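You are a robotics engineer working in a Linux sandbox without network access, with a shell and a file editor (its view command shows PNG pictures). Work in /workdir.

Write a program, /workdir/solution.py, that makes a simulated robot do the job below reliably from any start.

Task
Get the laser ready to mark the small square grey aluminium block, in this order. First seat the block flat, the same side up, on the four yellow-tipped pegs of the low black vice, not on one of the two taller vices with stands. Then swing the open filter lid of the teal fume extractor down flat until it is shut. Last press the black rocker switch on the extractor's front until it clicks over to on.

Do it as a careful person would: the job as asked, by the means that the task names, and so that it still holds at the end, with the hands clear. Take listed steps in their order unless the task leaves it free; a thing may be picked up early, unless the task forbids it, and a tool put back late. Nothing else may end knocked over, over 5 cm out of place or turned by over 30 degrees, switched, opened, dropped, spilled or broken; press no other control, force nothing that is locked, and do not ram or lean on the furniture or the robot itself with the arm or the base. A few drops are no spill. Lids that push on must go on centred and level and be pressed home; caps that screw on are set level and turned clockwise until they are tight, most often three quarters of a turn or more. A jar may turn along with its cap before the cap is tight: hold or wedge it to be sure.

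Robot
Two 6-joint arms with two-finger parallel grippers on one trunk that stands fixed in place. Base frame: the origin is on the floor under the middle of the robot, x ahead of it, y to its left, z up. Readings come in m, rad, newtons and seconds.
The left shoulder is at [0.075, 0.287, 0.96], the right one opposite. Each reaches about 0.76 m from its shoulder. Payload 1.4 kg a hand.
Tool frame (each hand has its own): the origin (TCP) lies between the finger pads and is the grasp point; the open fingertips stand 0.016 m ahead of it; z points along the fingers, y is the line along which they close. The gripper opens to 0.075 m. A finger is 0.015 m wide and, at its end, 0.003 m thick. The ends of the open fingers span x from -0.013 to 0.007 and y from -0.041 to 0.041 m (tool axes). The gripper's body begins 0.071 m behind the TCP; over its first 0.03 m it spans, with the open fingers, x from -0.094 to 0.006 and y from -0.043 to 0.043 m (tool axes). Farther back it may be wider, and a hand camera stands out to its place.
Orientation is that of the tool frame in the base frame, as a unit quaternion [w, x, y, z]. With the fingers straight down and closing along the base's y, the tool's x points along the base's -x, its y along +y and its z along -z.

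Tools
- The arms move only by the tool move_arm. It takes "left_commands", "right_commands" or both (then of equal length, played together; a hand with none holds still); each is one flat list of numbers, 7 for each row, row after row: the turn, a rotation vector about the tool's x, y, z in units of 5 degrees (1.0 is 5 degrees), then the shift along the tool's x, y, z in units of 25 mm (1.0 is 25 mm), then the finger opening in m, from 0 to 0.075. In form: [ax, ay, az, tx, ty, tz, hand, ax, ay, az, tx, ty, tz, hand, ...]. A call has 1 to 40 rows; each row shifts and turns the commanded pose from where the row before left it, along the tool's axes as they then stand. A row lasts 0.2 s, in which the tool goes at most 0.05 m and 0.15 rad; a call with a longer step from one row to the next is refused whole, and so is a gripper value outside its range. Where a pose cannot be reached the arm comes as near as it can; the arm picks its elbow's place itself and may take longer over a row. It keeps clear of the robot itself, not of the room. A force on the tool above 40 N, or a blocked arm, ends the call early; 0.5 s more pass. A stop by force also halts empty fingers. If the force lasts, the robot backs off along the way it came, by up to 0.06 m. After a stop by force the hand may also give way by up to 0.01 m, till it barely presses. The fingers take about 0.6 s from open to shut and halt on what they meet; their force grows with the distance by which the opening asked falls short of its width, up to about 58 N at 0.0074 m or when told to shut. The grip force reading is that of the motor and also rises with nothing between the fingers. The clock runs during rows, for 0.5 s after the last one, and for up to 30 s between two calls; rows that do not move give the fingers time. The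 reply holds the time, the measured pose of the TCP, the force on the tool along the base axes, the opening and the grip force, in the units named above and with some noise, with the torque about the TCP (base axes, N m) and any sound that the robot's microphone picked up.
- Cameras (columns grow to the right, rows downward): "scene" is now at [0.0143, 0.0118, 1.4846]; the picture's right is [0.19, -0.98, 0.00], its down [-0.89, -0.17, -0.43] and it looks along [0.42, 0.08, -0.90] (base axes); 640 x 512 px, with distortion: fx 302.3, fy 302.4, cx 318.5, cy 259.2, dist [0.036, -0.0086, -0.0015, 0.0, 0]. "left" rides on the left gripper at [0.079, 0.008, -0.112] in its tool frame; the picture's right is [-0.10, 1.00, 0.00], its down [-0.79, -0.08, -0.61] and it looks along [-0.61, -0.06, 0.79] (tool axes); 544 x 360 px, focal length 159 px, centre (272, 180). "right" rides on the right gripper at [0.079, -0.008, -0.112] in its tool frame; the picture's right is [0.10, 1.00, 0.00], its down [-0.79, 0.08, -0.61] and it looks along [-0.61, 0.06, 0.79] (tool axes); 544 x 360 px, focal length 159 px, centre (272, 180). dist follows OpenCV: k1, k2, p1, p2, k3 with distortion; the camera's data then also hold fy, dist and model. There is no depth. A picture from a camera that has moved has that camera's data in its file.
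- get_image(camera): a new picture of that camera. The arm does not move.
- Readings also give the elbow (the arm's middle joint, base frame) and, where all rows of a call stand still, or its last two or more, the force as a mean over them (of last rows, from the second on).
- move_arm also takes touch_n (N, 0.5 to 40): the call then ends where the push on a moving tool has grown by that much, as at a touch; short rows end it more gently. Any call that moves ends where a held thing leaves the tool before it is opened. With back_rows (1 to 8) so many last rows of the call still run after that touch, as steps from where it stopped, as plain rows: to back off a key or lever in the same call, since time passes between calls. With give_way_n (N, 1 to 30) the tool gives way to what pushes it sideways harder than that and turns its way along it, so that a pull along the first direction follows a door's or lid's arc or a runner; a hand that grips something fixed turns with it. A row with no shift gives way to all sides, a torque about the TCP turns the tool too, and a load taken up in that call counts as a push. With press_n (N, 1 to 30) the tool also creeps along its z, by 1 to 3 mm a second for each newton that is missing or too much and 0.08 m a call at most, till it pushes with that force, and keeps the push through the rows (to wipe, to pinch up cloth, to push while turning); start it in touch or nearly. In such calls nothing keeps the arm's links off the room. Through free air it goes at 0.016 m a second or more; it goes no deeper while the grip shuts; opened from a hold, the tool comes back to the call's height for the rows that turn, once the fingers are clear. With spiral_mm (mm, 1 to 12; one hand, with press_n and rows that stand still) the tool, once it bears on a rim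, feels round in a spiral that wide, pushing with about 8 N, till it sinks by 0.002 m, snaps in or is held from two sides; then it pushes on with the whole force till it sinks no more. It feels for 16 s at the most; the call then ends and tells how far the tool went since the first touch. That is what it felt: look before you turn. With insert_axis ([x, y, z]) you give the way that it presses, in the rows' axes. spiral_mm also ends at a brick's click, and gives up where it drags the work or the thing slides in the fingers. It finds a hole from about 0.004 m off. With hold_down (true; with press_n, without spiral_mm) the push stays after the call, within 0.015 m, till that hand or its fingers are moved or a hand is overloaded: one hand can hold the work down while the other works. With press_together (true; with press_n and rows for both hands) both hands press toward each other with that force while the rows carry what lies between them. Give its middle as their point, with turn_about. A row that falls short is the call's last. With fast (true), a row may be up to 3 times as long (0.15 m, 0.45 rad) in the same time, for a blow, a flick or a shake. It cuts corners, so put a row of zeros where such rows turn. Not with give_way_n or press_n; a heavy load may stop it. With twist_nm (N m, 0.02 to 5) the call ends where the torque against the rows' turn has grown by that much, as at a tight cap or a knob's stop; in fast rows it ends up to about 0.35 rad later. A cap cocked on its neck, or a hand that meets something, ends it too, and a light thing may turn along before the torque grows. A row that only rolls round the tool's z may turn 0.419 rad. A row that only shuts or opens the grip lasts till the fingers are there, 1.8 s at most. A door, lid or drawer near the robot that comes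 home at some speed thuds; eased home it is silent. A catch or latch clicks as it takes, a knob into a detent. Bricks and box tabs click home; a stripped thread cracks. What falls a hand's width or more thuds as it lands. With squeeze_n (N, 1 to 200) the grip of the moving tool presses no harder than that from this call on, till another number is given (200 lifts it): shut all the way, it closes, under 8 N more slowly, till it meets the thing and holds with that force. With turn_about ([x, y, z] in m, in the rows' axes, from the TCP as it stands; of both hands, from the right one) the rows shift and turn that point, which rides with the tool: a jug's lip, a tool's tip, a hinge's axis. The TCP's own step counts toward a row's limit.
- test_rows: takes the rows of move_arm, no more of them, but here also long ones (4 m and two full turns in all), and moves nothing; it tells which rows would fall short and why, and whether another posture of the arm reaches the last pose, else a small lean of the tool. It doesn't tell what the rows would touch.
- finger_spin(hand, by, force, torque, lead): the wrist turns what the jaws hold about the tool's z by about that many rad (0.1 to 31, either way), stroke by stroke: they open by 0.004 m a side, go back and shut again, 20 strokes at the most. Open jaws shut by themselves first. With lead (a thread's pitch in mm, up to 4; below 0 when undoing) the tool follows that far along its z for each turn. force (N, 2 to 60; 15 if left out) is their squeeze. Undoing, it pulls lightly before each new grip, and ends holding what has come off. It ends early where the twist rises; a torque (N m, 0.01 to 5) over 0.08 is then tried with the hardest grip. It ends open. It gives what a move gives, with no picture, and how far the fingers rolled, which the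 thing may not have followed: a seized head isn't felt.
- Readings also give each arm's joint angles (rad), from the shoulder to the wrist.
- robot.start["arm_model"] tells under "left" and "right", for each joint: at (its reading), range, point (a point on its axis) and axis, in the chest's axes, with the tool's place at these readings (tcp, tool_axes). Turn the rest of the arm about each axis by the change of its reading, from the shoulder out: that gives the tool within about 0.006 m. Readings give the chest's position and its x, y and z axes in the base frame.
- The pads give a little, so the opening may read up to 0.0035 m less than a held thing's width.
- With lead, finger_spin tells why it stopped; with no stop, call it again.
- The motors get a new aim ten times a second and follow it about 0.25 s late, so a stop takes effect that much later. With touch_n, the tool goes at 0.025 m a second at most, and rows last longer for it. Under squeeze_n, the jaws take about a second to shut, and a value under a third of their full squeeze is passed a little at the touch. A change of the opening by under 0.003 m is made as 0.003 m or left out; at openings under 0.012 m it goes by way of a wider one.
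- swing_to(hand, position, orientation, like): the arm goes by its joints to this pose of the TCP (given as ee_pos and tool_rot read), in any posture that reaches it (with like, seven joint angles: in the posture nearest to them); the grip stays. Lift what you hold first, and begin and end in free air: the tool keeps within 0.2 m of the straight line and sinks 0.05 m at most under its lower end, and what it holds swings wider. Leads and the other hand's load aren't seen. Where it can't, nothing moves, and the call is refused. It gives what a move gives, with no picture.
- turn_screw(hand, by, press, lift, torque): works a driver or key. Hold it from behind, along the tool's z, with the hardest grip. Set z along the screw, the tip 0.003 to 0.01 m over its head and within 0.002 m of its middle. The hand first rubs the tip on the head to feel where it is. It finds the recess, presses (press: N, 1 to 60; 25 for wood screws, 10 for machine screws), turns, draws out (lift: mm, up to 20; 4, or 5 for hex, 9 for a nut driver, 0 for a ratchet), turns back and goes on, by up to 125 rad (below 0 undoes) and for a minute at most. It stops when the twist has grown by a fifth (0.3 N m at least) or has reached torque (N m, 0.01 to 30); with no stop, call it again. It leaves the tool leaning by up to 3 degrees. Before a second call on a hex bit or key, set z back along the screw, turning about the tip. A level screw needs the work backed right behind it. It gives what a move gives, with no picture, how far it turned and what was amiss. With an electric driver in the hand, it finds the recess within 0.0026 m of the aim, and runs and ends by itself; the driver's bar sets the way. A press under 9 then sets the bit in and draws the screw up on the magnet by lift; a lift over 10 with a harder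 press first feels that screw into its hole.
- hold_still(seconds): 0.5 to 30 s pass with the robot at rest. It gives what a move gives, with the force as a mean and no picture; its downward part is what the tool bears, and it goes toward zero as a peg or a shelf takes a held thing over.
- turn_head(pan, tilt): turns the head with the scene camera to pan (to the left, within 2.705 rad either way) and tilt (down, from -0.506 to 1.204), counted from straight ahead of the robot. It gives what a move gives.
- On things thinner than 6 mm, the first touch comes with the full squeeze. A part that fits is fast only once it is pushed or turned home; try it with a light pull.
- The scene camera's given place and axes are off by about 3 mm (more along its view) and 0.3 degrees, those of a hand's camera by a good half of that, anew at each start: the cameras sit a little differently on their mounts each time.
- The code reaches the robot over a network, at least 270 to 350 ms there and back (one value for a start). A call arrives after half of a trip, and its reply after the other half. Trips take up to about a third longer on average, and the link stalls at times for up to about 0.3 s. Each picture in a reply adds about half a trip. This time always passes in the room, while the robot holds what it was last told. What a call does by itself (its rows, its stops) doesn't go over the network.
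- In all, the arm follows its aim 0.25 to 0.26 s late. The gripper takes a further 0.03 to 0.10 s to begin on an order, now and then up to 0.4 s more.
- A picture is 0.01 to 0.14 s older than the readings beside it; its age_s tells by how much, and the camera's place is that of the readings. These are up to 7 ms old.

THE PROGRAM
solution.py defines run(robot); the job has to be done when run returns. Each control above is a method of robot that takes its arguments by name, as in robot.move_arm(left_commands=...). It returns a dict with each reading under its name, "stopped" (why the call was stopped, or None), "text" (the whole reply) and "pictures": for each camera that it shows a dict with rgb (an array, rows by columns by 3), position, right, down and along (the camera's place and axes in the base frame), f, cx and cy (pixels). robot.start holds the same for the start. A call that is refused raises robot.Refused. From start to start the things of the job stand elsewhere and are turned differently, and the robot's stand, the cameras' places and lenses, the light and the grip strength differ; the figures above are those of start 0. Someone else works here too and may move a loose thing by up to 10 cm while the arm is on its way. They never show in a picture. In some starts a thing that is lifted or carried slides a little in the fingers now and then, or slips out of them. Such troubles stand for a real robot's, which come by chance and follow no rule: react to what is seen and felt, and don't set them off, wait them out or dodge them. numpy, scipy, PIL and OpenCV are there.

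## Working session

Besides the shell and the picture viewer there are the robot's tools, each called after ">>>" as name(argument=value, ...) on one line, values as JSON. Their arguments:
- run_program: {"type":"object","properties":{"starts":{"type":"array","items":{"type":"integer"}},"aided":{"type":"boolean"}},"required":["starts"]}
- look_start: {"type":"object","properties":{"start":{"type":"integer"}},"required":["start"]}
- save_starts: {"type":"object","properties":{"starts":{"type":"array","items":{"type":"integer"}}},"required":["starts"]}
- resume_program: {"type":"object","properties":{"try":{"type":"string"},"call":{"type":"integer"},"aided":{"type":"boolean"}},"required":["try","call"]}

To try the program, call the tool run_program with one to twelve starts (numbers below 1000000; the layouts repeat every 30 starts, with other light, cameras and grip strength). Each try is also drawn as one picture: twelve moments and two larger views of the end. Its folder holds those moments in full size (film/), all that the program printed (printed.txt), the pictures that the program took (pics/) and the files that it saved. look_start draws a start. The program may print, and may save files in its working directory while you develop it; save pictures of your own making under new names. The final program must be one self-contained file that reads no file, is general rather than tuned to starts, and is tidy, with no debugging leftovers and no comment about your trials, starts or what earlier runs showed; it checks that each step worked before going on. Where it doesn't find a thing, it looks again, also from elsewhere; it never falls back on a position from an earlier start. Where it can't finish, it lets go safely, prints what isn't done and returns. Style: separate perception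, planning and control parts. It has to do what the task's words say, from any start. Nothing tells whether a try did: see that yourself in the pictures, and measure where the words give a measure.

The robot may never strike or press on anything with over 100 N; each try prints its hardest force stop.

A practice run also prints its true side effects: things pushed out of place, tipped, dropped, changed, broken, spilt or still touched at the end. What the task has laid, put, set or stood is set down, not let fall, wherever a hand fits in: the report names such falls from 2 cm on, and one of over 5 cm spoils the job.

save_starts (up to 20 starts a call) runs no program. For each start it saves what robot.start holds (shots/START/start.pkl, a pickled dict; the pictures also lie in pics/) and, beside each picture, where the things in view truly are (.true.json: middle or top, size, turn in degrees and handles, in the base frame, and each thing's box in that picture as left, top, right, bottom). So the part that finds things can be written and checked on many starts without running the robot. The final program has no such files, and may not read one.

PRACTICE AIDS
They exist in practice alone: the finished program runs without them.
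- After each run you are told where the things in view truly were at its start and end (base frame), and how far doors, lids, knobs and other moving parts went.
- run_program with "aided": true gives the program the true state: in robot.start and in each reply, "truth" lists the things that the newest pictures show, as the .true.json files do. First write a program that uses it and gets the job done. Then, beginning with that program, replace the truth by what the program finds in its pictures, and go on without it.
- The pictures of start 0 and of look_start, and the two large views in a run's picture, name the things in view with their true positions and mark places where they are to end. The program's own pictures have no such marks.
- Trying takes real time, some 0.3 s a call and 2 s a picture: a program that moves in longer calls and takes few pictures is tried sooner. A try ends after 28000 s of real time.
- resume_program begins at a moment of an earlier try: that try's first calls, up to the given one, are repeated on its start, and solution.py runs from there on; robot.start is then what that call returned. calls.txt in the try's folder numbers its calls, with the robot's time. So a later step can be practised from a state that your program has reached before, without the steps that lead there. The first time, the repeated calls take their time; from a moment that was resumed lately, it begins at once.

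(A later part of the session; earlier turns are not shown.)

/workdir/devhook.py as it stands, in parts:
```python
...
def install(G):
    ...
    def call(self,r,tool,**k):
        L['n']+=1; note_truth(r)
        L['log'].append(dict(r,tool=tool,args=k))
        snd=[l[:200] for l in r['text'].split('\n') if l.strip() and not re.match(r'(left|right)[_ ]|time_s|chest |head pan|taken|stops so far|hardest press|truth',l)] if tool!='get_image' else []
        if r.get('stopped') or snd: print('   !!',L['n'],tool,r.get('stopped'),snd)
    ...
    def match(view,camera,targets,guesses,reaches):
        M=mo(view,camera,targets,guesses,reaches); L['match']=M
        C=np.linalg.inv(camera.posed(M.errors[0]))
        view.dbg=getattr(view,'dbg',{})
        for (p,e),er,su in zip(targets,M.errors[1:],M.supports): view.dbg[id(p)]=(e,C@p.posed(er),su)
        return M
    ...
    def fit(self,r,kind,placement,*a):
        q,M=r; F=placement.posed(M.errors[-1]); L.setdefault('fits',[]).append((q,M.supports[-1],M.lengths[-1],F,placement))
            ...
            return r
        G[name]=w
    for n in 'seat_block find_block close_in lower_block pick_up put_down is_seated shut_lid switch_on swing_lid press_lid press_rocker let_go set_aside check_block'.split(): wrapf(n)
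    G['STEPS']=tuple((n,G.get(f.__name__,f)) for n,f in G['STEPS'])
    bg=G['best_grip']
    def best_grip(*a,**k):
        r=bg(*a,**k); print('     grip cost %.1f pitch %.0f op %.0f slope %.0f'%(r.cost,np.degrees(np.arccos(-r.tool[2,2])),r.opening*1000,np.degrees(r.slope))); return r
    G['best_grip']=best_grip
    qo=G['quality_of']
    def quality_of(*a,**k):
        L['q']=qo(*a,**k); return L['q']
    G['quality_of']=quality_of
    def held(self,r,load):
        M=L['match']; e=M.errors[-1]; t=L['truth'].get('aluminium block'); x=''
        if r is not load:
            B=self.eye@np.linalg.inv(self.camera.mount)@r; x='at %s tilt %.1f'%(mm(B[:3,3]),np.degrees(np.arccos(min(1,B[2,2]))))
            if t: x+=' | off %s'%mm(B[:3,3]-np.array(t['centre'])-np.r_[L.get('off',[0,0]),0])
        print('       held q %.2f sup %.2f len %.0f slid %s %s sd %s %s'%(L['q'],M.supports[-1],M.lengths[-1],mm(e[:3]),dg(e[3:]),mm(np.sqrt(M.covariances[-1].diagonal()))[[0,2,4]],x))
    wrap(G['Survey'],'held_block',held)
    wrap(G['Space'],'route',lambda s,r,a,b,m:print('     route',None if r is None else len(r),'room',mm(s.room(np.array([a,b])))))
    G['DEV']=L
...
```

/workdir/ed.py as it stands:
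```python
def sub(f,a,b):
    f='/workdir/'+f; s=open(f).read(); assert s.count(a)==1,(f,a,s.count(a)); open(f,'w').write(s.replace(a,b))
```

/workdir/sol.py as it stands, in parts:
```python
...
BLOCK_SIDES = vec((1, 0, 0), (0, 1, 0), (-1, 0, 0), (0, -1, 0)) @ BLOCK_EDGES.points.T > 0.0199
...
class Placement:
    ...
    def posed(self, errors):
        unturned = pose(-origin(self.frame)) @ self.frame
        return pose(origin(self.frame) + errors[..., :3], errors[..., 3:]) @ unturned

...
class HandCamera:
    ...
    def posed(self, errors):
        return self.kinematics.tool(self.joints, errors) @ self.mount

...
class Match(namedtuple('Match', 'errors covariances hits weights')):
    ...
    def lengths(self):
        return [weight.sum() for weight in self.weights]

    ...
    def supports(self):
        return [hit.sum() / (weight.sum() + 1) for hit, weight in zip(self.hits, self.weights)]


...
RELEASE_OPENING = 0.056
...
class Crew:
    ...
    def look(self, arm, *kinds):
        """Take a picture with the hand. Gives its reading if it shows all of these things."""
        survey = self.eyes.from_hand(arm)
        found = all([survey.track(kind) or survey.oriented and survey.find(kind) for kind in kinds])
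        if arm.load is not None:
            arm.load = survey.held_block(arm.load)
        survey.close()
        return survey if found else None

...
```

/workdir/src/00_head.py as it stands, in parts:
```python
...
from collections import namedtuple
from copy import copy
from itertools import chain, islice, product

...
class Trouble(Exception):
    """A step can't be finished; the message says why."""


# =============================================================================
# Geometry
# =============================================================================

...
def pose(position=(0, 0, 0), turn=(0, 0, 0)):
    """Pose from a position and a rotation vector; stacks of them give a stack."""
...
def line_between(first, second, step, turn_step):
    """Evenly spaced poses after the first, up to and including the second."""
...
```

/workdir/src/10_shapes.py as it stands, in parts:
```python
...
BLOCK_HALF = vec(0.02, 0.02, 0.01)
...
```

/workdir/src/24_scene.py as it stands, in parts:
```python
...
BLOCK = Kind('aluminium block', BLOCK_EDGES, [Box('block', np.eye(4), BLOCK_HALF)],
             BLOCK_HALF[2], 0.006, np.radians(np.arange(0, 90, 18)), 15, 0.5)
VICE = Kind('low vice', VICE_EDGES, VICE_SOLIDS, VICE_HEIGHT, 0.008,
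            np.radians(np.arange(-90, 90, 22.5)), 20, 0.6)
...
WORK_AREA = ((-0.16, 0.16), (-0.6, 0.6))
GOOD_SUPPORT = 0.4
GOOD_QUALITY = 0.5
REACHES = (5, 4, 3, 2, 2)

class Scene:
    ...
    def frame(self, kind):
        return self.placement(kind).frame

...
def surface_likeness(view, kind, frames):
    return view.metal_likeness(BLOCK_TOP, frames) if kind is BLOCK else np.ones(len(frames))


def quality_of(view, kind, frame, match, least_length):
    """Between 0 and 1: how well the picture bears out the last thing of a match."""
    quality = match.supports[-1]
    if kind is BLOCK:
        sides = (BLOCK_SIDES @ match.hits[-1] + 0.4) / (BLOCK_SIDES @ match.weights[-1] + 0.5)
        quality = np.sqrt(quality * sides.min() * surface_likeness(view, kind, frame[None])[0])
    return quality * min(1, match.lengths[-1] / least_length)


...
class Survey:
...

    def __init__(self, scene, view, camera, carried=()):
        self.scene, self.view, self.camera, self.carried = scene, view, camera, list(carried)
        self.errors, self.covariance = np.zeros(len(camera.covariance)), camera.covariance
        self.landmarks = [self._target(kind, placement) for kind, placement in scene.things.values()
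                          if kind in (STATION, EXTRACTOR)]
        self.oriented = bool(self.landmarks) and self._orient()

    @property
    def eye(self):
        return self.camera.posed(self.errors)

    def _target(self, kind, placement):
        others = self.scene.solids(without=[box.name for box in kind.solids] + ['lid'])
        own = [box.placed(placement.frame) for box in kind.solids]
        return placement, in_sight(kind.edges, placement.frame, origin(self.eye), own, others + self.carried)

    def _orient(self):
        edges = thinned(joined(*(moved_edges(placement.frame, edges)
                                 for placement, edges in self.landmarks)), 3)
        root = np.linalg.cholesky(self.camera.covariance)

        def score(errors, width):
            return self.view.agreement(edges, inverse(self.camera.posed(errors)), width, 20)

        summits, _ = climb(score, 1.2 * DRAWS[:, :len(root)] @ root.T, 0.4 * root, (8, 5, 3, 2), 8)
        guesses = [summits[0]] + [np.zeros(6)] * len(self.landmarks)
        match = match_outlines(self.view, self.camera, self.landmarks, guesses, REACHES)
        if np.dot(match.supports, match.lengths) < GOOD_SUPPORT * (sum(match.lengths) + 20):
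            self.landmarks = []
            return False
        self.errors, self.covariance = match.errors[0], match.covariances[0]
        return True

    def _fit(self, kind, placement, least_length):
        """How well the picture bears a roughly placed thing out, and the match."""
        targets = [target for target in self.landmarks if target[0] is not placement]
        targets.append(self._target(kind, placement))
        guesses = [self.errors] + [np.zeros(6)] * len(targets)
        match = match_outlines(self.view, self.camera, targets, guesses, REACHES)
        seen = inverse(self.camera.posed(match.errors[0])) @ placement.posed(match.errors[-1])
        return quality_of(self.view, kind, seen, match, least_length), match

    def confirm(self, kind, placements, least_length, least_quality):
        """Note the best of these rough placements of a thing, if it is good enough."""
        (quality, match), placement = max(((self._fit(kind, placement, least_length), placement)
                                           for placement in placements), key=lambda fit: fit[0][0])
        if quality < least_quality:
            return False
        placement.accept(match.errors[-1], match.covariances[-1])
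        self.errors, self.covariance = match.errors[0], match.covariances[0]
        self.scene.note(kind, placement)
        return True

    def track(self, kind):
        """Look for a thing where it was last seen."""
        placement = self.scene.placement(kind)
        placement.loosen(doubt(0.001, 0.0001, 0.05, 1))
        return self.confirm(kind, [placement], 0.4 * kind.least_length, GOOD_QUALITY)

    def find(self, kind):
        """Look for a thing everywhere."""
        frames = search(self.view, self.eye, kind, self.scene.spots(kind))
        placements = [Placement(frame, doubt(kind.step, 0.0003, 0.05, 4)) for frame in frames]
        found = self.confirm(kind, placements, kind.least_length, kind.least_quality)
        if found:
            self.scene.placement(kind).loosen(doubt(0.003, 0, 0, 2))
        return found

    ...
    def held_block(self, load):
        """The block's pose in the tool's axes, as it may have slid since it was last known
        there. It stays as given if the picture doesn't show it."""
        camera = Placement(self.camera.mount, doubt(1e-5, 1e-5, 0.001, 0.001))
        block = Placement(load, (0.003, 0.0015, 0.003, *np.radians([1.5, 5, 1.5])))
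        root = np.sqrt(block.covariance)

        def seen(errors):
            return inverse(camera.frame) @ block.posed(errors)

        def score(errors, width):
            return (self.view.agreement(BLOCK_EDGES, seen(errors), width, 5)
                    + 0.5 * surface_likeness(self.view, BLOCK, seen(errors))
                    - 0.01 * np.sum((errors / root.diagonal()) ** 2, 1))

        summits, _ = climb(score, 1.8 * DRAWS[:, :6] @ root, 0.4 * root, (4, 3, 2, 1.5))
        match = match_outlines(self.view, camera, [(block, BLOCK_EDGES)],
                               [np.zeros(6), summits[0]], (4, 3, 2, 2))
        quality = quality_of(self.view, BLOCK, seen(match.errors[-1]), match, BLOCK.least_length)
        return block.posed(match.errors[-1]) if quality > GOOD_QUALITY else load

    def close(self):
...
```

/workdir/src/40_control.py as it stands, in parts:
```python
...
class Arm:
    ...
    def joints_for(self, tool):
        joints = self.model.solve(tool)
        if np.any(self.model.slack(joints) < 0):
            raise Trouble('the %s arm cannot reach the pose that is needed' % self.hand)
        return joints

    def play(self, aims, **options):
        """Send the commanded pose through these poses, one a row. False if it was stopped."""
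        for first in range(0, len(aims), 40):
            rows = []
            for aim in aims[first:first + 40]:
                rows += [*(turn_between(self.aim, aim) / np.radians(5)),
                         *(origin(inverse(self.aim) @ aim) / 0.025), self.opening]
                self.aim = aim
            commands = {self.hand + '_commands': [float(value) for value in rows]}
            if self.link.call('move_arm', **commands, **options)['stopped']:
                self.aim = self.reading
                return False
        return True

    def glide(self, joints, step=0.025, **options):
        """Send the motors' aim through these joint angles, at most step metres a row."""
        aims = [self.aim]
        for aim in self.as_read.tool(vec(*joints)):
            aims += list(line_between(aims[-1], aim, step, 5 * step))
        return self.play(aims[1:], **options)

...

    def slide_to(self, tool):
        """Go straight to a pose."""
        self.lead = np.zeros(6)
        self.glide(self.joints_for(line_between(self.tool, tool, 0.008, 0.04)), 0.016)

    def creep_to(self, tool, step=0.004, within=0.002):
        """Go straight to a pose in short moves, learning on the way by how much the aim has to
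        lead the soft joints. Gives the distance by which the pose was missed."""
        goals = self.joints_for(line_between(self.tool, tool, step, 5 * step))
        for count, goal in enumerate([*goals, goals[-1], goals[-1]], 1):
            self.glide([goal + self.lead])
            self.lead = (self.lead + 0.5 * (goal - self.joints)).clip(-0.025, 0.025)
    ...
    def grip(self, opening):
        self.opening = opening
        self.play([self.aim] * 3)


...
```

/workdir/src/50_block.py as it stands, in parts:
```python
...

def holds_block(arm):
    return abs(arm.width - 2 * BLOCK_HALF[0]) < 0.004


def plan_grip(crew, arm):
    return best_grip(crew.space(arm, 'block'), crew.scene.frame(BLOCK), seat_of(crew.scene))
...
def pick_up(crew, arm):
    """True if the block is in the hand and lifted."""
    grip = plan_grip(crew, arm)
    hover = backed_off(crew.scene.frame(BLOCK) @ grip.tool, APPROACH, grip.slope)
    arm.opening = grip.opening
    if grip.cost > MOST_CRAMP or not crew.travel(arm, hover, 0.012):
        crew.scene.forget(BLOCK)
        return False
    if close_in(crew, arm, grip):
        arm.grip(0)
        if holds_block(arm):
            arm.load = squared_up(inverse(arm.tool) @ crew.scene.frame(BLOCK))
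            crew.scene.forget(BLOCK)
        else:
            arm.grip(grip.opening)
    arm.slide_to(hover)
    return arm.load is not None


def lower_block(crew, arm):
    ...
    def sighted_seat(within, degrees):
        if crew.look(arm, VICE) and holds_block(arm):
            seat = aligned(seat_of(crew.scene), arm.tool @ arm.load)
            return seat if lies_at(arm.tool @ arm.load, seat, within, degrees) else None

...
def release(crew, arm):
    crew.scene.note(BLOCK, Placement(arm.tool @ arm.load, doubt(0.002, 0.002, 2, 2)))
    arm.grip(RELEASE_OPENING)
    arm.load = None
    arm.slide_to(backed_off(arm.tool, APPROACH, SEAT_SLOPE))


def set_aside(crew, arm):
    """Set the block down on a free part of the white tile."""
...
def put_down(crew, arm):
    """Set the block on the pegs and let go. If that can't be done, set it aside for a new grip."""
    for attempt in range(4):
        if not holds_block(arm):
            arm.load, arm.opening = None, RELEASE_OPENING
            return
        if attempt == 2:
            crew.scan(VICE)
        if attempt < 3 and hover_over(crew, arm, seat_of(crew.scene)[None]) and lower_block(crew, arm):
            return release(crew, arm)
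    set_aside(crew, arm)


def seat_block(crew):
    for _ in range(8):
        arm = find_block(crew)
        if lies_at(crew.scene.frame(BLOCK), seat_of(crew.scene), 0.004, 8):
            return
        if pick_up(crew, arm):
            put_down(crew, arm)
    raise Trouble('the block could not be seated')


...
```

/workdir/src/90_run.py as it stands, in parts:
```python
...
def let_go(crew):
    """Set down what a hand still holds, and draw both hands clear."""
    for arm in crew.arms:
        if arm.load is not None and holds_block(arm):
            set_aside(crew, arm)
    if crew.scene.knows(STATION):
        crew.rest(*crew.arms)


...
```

```bash
cd /workdir && python - <<'E'
from ed import sub
sub('src/24_scene.py','''def quality_of(view, kind, frame, match, least_length):
    """Between 0 and 1: how well the picture bears out the last thing of a match."""
    quality = match.supports[-1]
    if kind is BLOCK:
        sides = (BLOCK_SIDES @ match.hits[-1] + 0.4) / (BLOCK_SIDES @ match.weights[-1] + 0.5)
        quality = np.sqrt(quality * sides.min() * surface_likeness(view, kind, frame[None])[0])
    return quality * min(1, match.lengths[-1] / least_length)
''','''def still_there(view, kind, frame, match):
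    """Does the picture bear out the last thing of a match, which was expected there?
    The answer is a score that is above 1 for yes."""
    return match.supports[-1] * min(1, match.lengths[-1] / (0.4 * kind.least_length)) / TRACKED_SUPPORT


def recognised(view, kind, frame, match):
    """The same for a thing that might have been anywhere, which takes more to be sure of."""
    quality = match.supports[-1]
    if kind is BLOCK:
        sides = (BLOCK_SIDES @ match.hits[-1] + 0.4) / (BLOCK_SIDES @ match.weights[-1] + 0.5)
        quality = np.sqrt(quality * sides.min() * surface_likeness(view, kind, frame[None])[0])
    return quality * min(1, match.lengths[-1] / kind.least_length) / kind.least_quality
''')
sub('src/24_scene.py','''GOOD_SUPPORT = 0.4
GOOD_QUALITY = 0.5
''','''LANDMARK_SUPPORT = 0.4
TRACKED_SUPPORT = 0.53
''')
sub('src/24_scene.py','< GOOD_SUPPORT *','< LANDMARK_SUPPORT *')
sub('src/24_scene.py','def _fit(self, kind, placement, least_length):','def _fit(self, kind, placement, judge):')
sub('src/24_scene.py','return quality_of(self.view, kind, seen, match, least_length), match','return judge(self.view, kind, seen, match), match')
sub('src/24_scene.py','''    def confirm(self, kind, placements, least_length, least_quality):
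        """Note the best of these rough placements of a thing, if it is good enough."""
        (quality, match), placement = max(((self._fit(kind, placement, least_length), placement)
                                           for placement in placements), key=lambda fit: fit[0][0])
        if quality < least_quality:
''','''    def confirm(self, kind, placements, judge):
        """Note the best of these rough placements of a thing, if it is good enough."""
        (score, match), placement = max(((self._fit(kind, placement, judge), placement)
                                         for placement in placements), key=lambda fit: fit[0][0])
        if score < 1:
''')
sub('src/24_scene.py','self.confirm(kind, [placement], 0.4 * kind.least_length, GOOD_QUALITY)','self.confirm(kind, [placement], still_there)')
sub('src/24_scene.py','self.confirm(kind, placements, kind.least_length, kind.least_quality)','self.confirm(kind, placements, recognised)')
sub('src/24_scene.py','''                    + 0.5 * surface_likeness(self.view, BLOCK, seen(errors))
''','')
sub('src/24_scene.py','''        quality = quality_of(self.view, BLOCK, seen(match.errors[-1]), match, BLOCK.least_length)
        return block.posed(match.errors[-1]) if quality > GOOD_QUALITY else load
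''','''        shows = still_there(self.view, BLOCK, seen(match.errors[-1]), match) > 1
        return block.posed(match.errors[-1]) if shows else load
''')
sub('src/00_head.py','''    """A step can't be finished; the message says why."""
''','''    """A step can't be finished; the message says why."""


class Slipped(Trouble):
    """What a hand was carrying has left it."""
''')
sub('src/00_head.py','from copy import copy\n','from contextlib import suppress\nfrom copy import copy\n')
sub('src/40_control.py','''            if self.link.call('move_arm', **commands, **options)['stopped']:
                self.aim = self.reading
                return False
''','''            stopped = self.link.call('move_arm', **commands, **options)['stopped']
            if stopped:
                self.aim = self.reading
            if self.load is not None and not self.grips_block:
                self.load = None
                raise Slipped('the block slipped out of the %s hand' % self.hand)
            if stopped:
                return False
''')
sub('src/40_control.py','''    @property
    def tool(self):''','''    @property
    def grips_block(self):
        return abs(self.width - 2 * BLOCK_HALF[0]) < 0.004

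    @property
    def tool(self):''')
sub('src/40_control.py','''    def slide_to(self, tool):
        """Go straight to a pose."""
        self.lead = np.zeros(6)
        self.glide(self.joints_for(line_between(self.tool, tool, 0.008, 0.04)), 0.016)

''','''    def slide_to(self, tool):
        """Go straight to a pose."""
        self.lead = np.zeros(6)
        self.glide(self.joints_for(line_between(self.tool, tool, 0.008, 0.04)), 0.016)

    def back_out(self, tool):
        """Turn back and go straight to a pose, without sagging on the way."""
        self.lead = np.zeros(6)
        self.creep_to(tool, 0.006, 0.005)

''')
sub('src/50_block.py','''def holds_block(arm):
    return abs(arm.width - 2 * BLOCK_HALF[0]) < 0.004


''','')
sub('src/50_block.py','''        if holds_block(arm):
            arm.load = squared''','''        if arm.grips_block:
            arm.load = squared''')
sub('src/50_block.py','''    arm.slide_to(hover)
''','''    arm.back_out(hover)
''')
sub('src/50_block.py','if crew.look(arm, VICE) and holds_block(arm):','if crew.look(arm, VICE):')
sub('src/50_block.py','''    arm.grip(RELEASE_OPENING)
    arm.load = None
''','''    arm.load = None
    arm.grip(RELEASE_OPENING)
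''')
sub('src/50_block.py','''        if not holds_block(arm):
            arm.load, arm.opening = None, RELEASE_OPENING
            return
''','')
sub('src/50_block.py','''        if pick_up(crew, arm):
            put_down(crew, arm)
''','''        with suppress(Slipped):
            if pick_up(crew, arm):
                put_down(crew, arm)
''')
sub('src/90_run.py','''        if arm.load is not None and holds_block(arm):
            set_aside(crew, arm)
''','''        if arm.load is not None:
            with suppress(Slipped):
                set_aside(crew, arm)
''')
sub('devhook.py','''    qo=G['quality_of']
    def quality_of(*a,**k):
        L['q']=qo(*a,**k); return L['q']
    G['quality_of']=quality_of
''','')
sub('devhook.py',"%(L['q'],M.supports[-1]","%(r is not load,M.supports[-1]")
E
cat src/60_lid.py src/70_switch.py src/15_kin.py; cat mk.sh build.sh rep.py; ./mk.sh
```

```text
# =============================================================================
# Step 2: the lid
# =============================================================================

MOST_FORCE = 32
STANDOFF = 0.06
NEARLY_SHUT = np.radians(10)


def lid_point(extractor, angle, standoff):
    return place(lid_frame(extractor, angle), LID_GRIP + (0, 0, standoff))


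def angle_under(extractor, tip):
    """The angle that the lid has if the fingertips lie on it."""
    ends = vec(place(inverse(extractor), tip), LID_GRIP + (0, 0, 0.003)) - HINGE
    return np.subtract(*np.arctan2(ends[:, 2], ends[:, 1]))


def plan_stroke(crew, arm):
    """The angle to push the lid to next, and how. It is swung from the side, where there is
    little room, and then pressed home from above."""
    start, extractor = crew.scene.lid_angle, crew.scene.frame(EXTRACTOR)
    space = crew.space(arm, 'lid').opened(0)

    def stroke(end):
        legs = [(space.beside(LID_SOLID.placed(lid_frame(extractor, angle))), lid_point(extractor, angle, 0.01))
                for angle in np.linspace(start, end, 3)]
        push = best_push(legs, vec(0, 0, -1), 0 if end else 80)
        return push._replace(cost=push.cost + 10 * end), end

    ends = (NEARLY_SHUT, start / 2) if start > 2.5 * NEARLY_SHUT else (0,)
    return min(map(stroke, ends), key=lambda plan: plan[0].cost)


def see_lid(crew, arm):
    """Bring the lid's angle up to date: from where the hand is, else from further off."""
    here = None if arm.resting else crew.look(arm, EXTRACTOR)
    for survey in chain(filter(None, [here]), crew.sightings(arm, EXTRACTOR, LID_GRIP)):
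        angle = survey.lid_angle()
        if angle is not None:
            crew.scene.lid_angle = angle
            return
    raise Trouble('could not see the filter lid')


def reach_to(crew, arm, axes, point_of):
    """Bring the shut fingertips, by sight, to a point that goes with the extractor's frame.
    False if they haven't got there."""
    def tool(back):
        return aimed(axes, point_of(crew.scene.frame(EXTRACTOR)), FINGERTIP + (0, 0, back))

    if arm.opening:
        arm.grip(0)
    planned = crew.scene.frame(EXTRACTOR)
    if not (crew.travel(arm, tool(STANDOFF), 0.012) and crew.look(arm, EXTRACTOR)
            and lies_at(crew.scene.frame(EXTRACTOR), planned, 0.01, 5)):
        return False
    arm.creep_to(tool(STANDOFF / 2), 0.005)
    crew.look(arm)
    return arm.creep_to(tool(0), 0.005) < 0.004


def draw_back(arm):
    arm.slide_to(arm.tool @ pose((0, 0, -STANDOFF)))


def swing_lid(crew, arm, axes, end):
    """Push the lid round its hinge, no harder than it takes, to an angle or until its catch clicks."""
    scene, clicks, force = crew.scene, crew.link.clicks, 0
    extractor = scene.frame(EXTRACTOR)
    angle = angle_under(extractor, arm.tip)
    while force <= MOST_FORCE and crew.link.clicks == clicks and not (end and angle < end + 0.1):
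        before, goal = angle, max(angle - 0.25, end)
        arm.push(aimed(axes, lid_point(extractor, goal, 0.003), FINGERTIP),
                 lid_frame(extractor, goal)[:3, [2]], [-force])
        angle = angle_under(extractor, arm.tip)
        if np.linalg.norm(arm.tip - lid_point(extractor, angle, 0.003)) > 0.012:
            break
        if angle > before - 0.06:
            force += 2 + force / 6
    scene.lid_angle = np.clip(angle, 0, scene.lid_angle)


def shut_lid(crew):
    scene, clicks = crew.scene, crew.link.clicks
    crew.rest(*crew.arms)
    arm = min(crew.arms, key=lambda arm: plan_stroke(crew, arm)[0].cost)
    for _ in range(7):
        see_lid(crew, arm)
        if crew.link.clicks > clicks and scene.lid_angle < NEARLY_SHUT:
            scene.lid_angle = 0
            return
        push, end = plan_stroke(crew, arm)
        if reach_to(crew, arm, push.axes, lambda frame: lid_point(frame, scene.lid_angle, 0.01)):
            swing_lid(crew, arm, push.axes, end)
        draw_back(arm)
    raise Trouble('the filter lid did not click shut')


# =============================================================================
# Step 3: the switch
# =============================================================================

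# How far above the usual spot to press, and what share of the force to send upward.
ROCKER_PRESSES = ((0, 0.6), (-0.002, 1.0), (0.002, 0.8), (0, 1.0))


def rocker_spot(extractor, rise=0, standoff=0):
    return extractor @ ROCKER_FRAME @ pose((-standoff, 0, rise))


def plan_press(crew, arm):
    extractor = crew.scene.frame(EXTRACTOR)
    return best_push([(crew.space(arm).opened(0), origin(rocker_spot(extractor, 0, 0.003)))],
                     extractor[:3, 0], 40)


def press_rocker(crew, arm, axes, spot, lift):
    """Lay the fingertips on a spot of the rocker, then press ever harder, inward and upward.
    This ends at its click, or when they slip off or the extractor gives way."""
    tool, clicks = aimed(axes, origin(spot), FINGERTIP), crew.link.clicks
    for count in range(6):
        arm.push(tool, spot[:3, [0]], [1.5])
        if count and abs(place(inverse(spot), arm.tip)[2]) < 0.0015:
            break
    for force in range(3, 16):
        depth, aside, rise = place(inverse(spot), arm.tip)
        if crew.link.clicks > clicks or depth > 0.012 or abs(aside) > 0.007 or rise > 0.01:
            break
        arm.push(tool, spot[:3, [0, 2]], [force, lift * (force - 2)])


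def switch_on(crew):
    scene, clicks = crew.scene, crew.link.clicks
    arm = min(crew.arms, key=lambda arm: plan_press(crew, arm).cost + 3 * arm.resting)
    crew.rest(crew.other(arm))
    for rise, lift in ROCKER_PRESSES:
        axes = plan_press(crew, arm).axes
        if reach_to(crew, arm, axes, lambda frame: origin(rocker_spot(frame, rise, 0.004))):
            press_rocker(crew, arm, axes, rocker_spot(scene.frame(EXTRACTOR), rise), lift)
        draw_back(arm)
        if (crew.link.clicks - clicks) % 2:
            return
        any(crew.sightings(arm, EXTRACTOR, LID_GRIP))
    raise Trouble('the rocker did not click over')
class Kinematics:
    """Joint angles, link frames and bulk of one arm; all methods take stacks.

    The nine errors are by how much the arm truly differs from what its motors read:
    an offset for each joint, then a shift of the whole.
    """

    def __init__(self, hand, start):
        model = start['arm_model'][hand]
        self.limits = np.delete(vec(*model['range']), 2, 0)
        self.mount = pose(vec(*start['chest position']) + vec(*model['point'][0]) * (1, 1, 0))
        mirror = -1 if hand == 'left' else 1
        self.signs = vec(mirror, 1, 1, 1, mirror, mirror)
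        self.errors = np.zeros(9)

    def links(self, joints, more_errors=0):
        errors = self.errors + more_errors
        angles = (joints + errors[..., :6] - JOINT_ZERO) * self.signs
        frames, frame = [], pose(errors[..., 6:]) @ self.mount
        for index, (axis, point) in enumerate(zip(JOINT_AXES, JOINT_POINTS)):
            frame = frame @ pose(point, angles[..., index, None] * axis) @ pose(-point)
            frames.append(frame)
        return frames

    def tool(self, joints, more_errors=0):
        return self.links(joints, more_errors)[-1] @ TOOL_AT_ZERO

    def levers(self, joints, point):
        """How a point (base frame) that rides on the tool moves with each joint: 6 x 3."""
        frames = self.links(joints)
        return vec(*(sign * np.cross(frame[:3, :3] @ axis, point - place(frame, pivot))
                     for frame, axis, pivot, sign in zip(frames, JOINT_AXES, JOINT_POINTS, self.signs)))

    def lead(self, joints, force):
        """How far each joint's aim must lie beyond it for the fingertips to exert a force."""
        return self.levers(joints, place(self.tool(joints), FINGERTIP)) @ force / JOINT_STIFFNESS

    def solve(self, tools):
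        """Elbow-up joint angles for tool poses; NaN where a pose is out of reach."""
        hand = inverse(pose(self.errors[6:]) @ self.mount) @ tools @ inverse(TOOL_AT_ZERO)
        wrist = place(hand, JOINT_POINTS[4])
        swing = np.arctan2(wrist[..., 1], wrist[..., 0])
        axes = (upright(0, 0, 0, -swing) @ hand)[..., :3, :3]
        bend = -np.arcsin(np.clip(axes[..., 1, 0], -1, 1))
        pitch = np.arctan2(-axes[..., 2, 0], axes[..., 0, 0])
        roll = np.arctan2(-axes[..., 1, 2], axes[..., 1, 1])
        upper, fore, neck = np.diff(JOINT_POINTS[1:5], axis=0)
        ahead = np.hypot(wrist[..., 0], wrist[..., 1]) - JOINT_POINTS[1, 0] - neck[0] * np.cos(pitch)
        up = wrist[..., 2] + neck[0] * np.sin(pitch)
        first, second = np.linalg.norm(upper), np.linalg.norm(fore)
        cosine = (ahead ** 2 + up ** 2 - first ** 2 - second ** 2) / (2 * first * second)
        fold = np.arccos(np.where(np.abs(cosine) < 0.97, cosine, np.nan))
        shoulder = (np.arctan2(ahead, up)
                    - np.arctan2(second * np.sin(fold), first + second * np.cos(fold)))
        elbow = fold - np.arctan2(fore[0], fore[2])
        angles = np.stack([swing, shoulder, elbow, pitch - shoulder - elbow, bend, roll], -1)
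        return angles * self.signs + JOINT_ZERO - self.errors[:6]

    def slack(self, joints):
        """How far the nearest joint is from its stop; -1 where there is no solution."""
        room = np.minimum(joints - self.limits[:, 0], self.limits[:, 1] - joints).min(-1)
        return np.nan_to_num(room, nan=-1.0)

    def parts(self, joints, opening):
        """Centres and radii of the balls that cover each rigid part of the arm."""
        frames = self.links(np.nan_to_num(joints))
        tool = frames[-1] @ TOOL_AT_ZERO
        finger, half = vec(*FINGER_BALLS), np.multiply.outer(opening, (0, 0.5, 0))
        parts = [(frames[link], vec(*balls)) for link, balls in LINK_BALLS.items()]
        parts += [(tool, vec(*CAMERA_BALLS)), (tool, vec(*PALM_BALLS)),
                  (tool @ pose(half), finger), (tool @ pose(-half), finger * (1, -1, 1, 1))]
        return {name: (place(frame, balls[:, :3]), balls[:, 3])
                for name, (frame, balls) in zip(PART_NAMES, parts)}


def distances(boxes, points):
    """Signed distance from each point to each box; the boxes make the last axis."""
    frames = np.float32([inverse(box.frame) for box in boxes])
    flat = np.float32(points).reshape(-1, 3)
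    x, y, z = (np.abs(flat @ frames[:, axis, :3].T + frames[:, axis, 3])
               - np.float32([box.half[axis] for box in boxes]) for axis in range(3))
    outside = np.sqrt(np.maximum(x, 0) ** 2 + np.maximum(y, 0) ** 2 + np.maximum(z, 0) ** 2)
    inside = np.minimum(np.maximum(np.maximum(x, y), z), 0)
    return (outside + inside).reshape(np.shape(points)[:-1] + (len(boxes),))
#!/bin/sh
cd /workdir; ./build.sh; cat sol.py $1 dev_tail.py > solution.py; python -m pyflakes sol.py 2>/dev/null; python -c "import sol"
#!/bin/sh
cd /workdir; cat src/[0-9]*.py > ${1:-sol.py}
# rep.py RUN : short account of each try
import sys,glob,re
for d in sorted(glob.glob('/workdir/runs/%03d_*'%int(sys.argv[1])),key=lambda d:int(d.split('start')[1])):
    L=open(d+'/dev.txt').read().split('\n'); s=''
    for l in L:
        if l.startswith('->'): s+=' '+l.split()[1]
        elif l.startswith('<-') and l.endswith('False'): s+='=F'
        elif ' NO ' in l: s+=' NO:'+l.split()[1][:4]
        elif '!!' in l: s+=' [%s]'%l.split('move_arm')[-1].replace('None ','').replace("['heard: ",'').replace("']",'').strip()[:150]
        elif 'route None' in l: s+=' ~'
        elif l.startswith(('Stopped','Not done','Traceback')): s+=' '+l
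    print(d.split('/')[-1],s.replace('find_station find_station scan','').replace('get_bearings',''),L[-2]); print()
```

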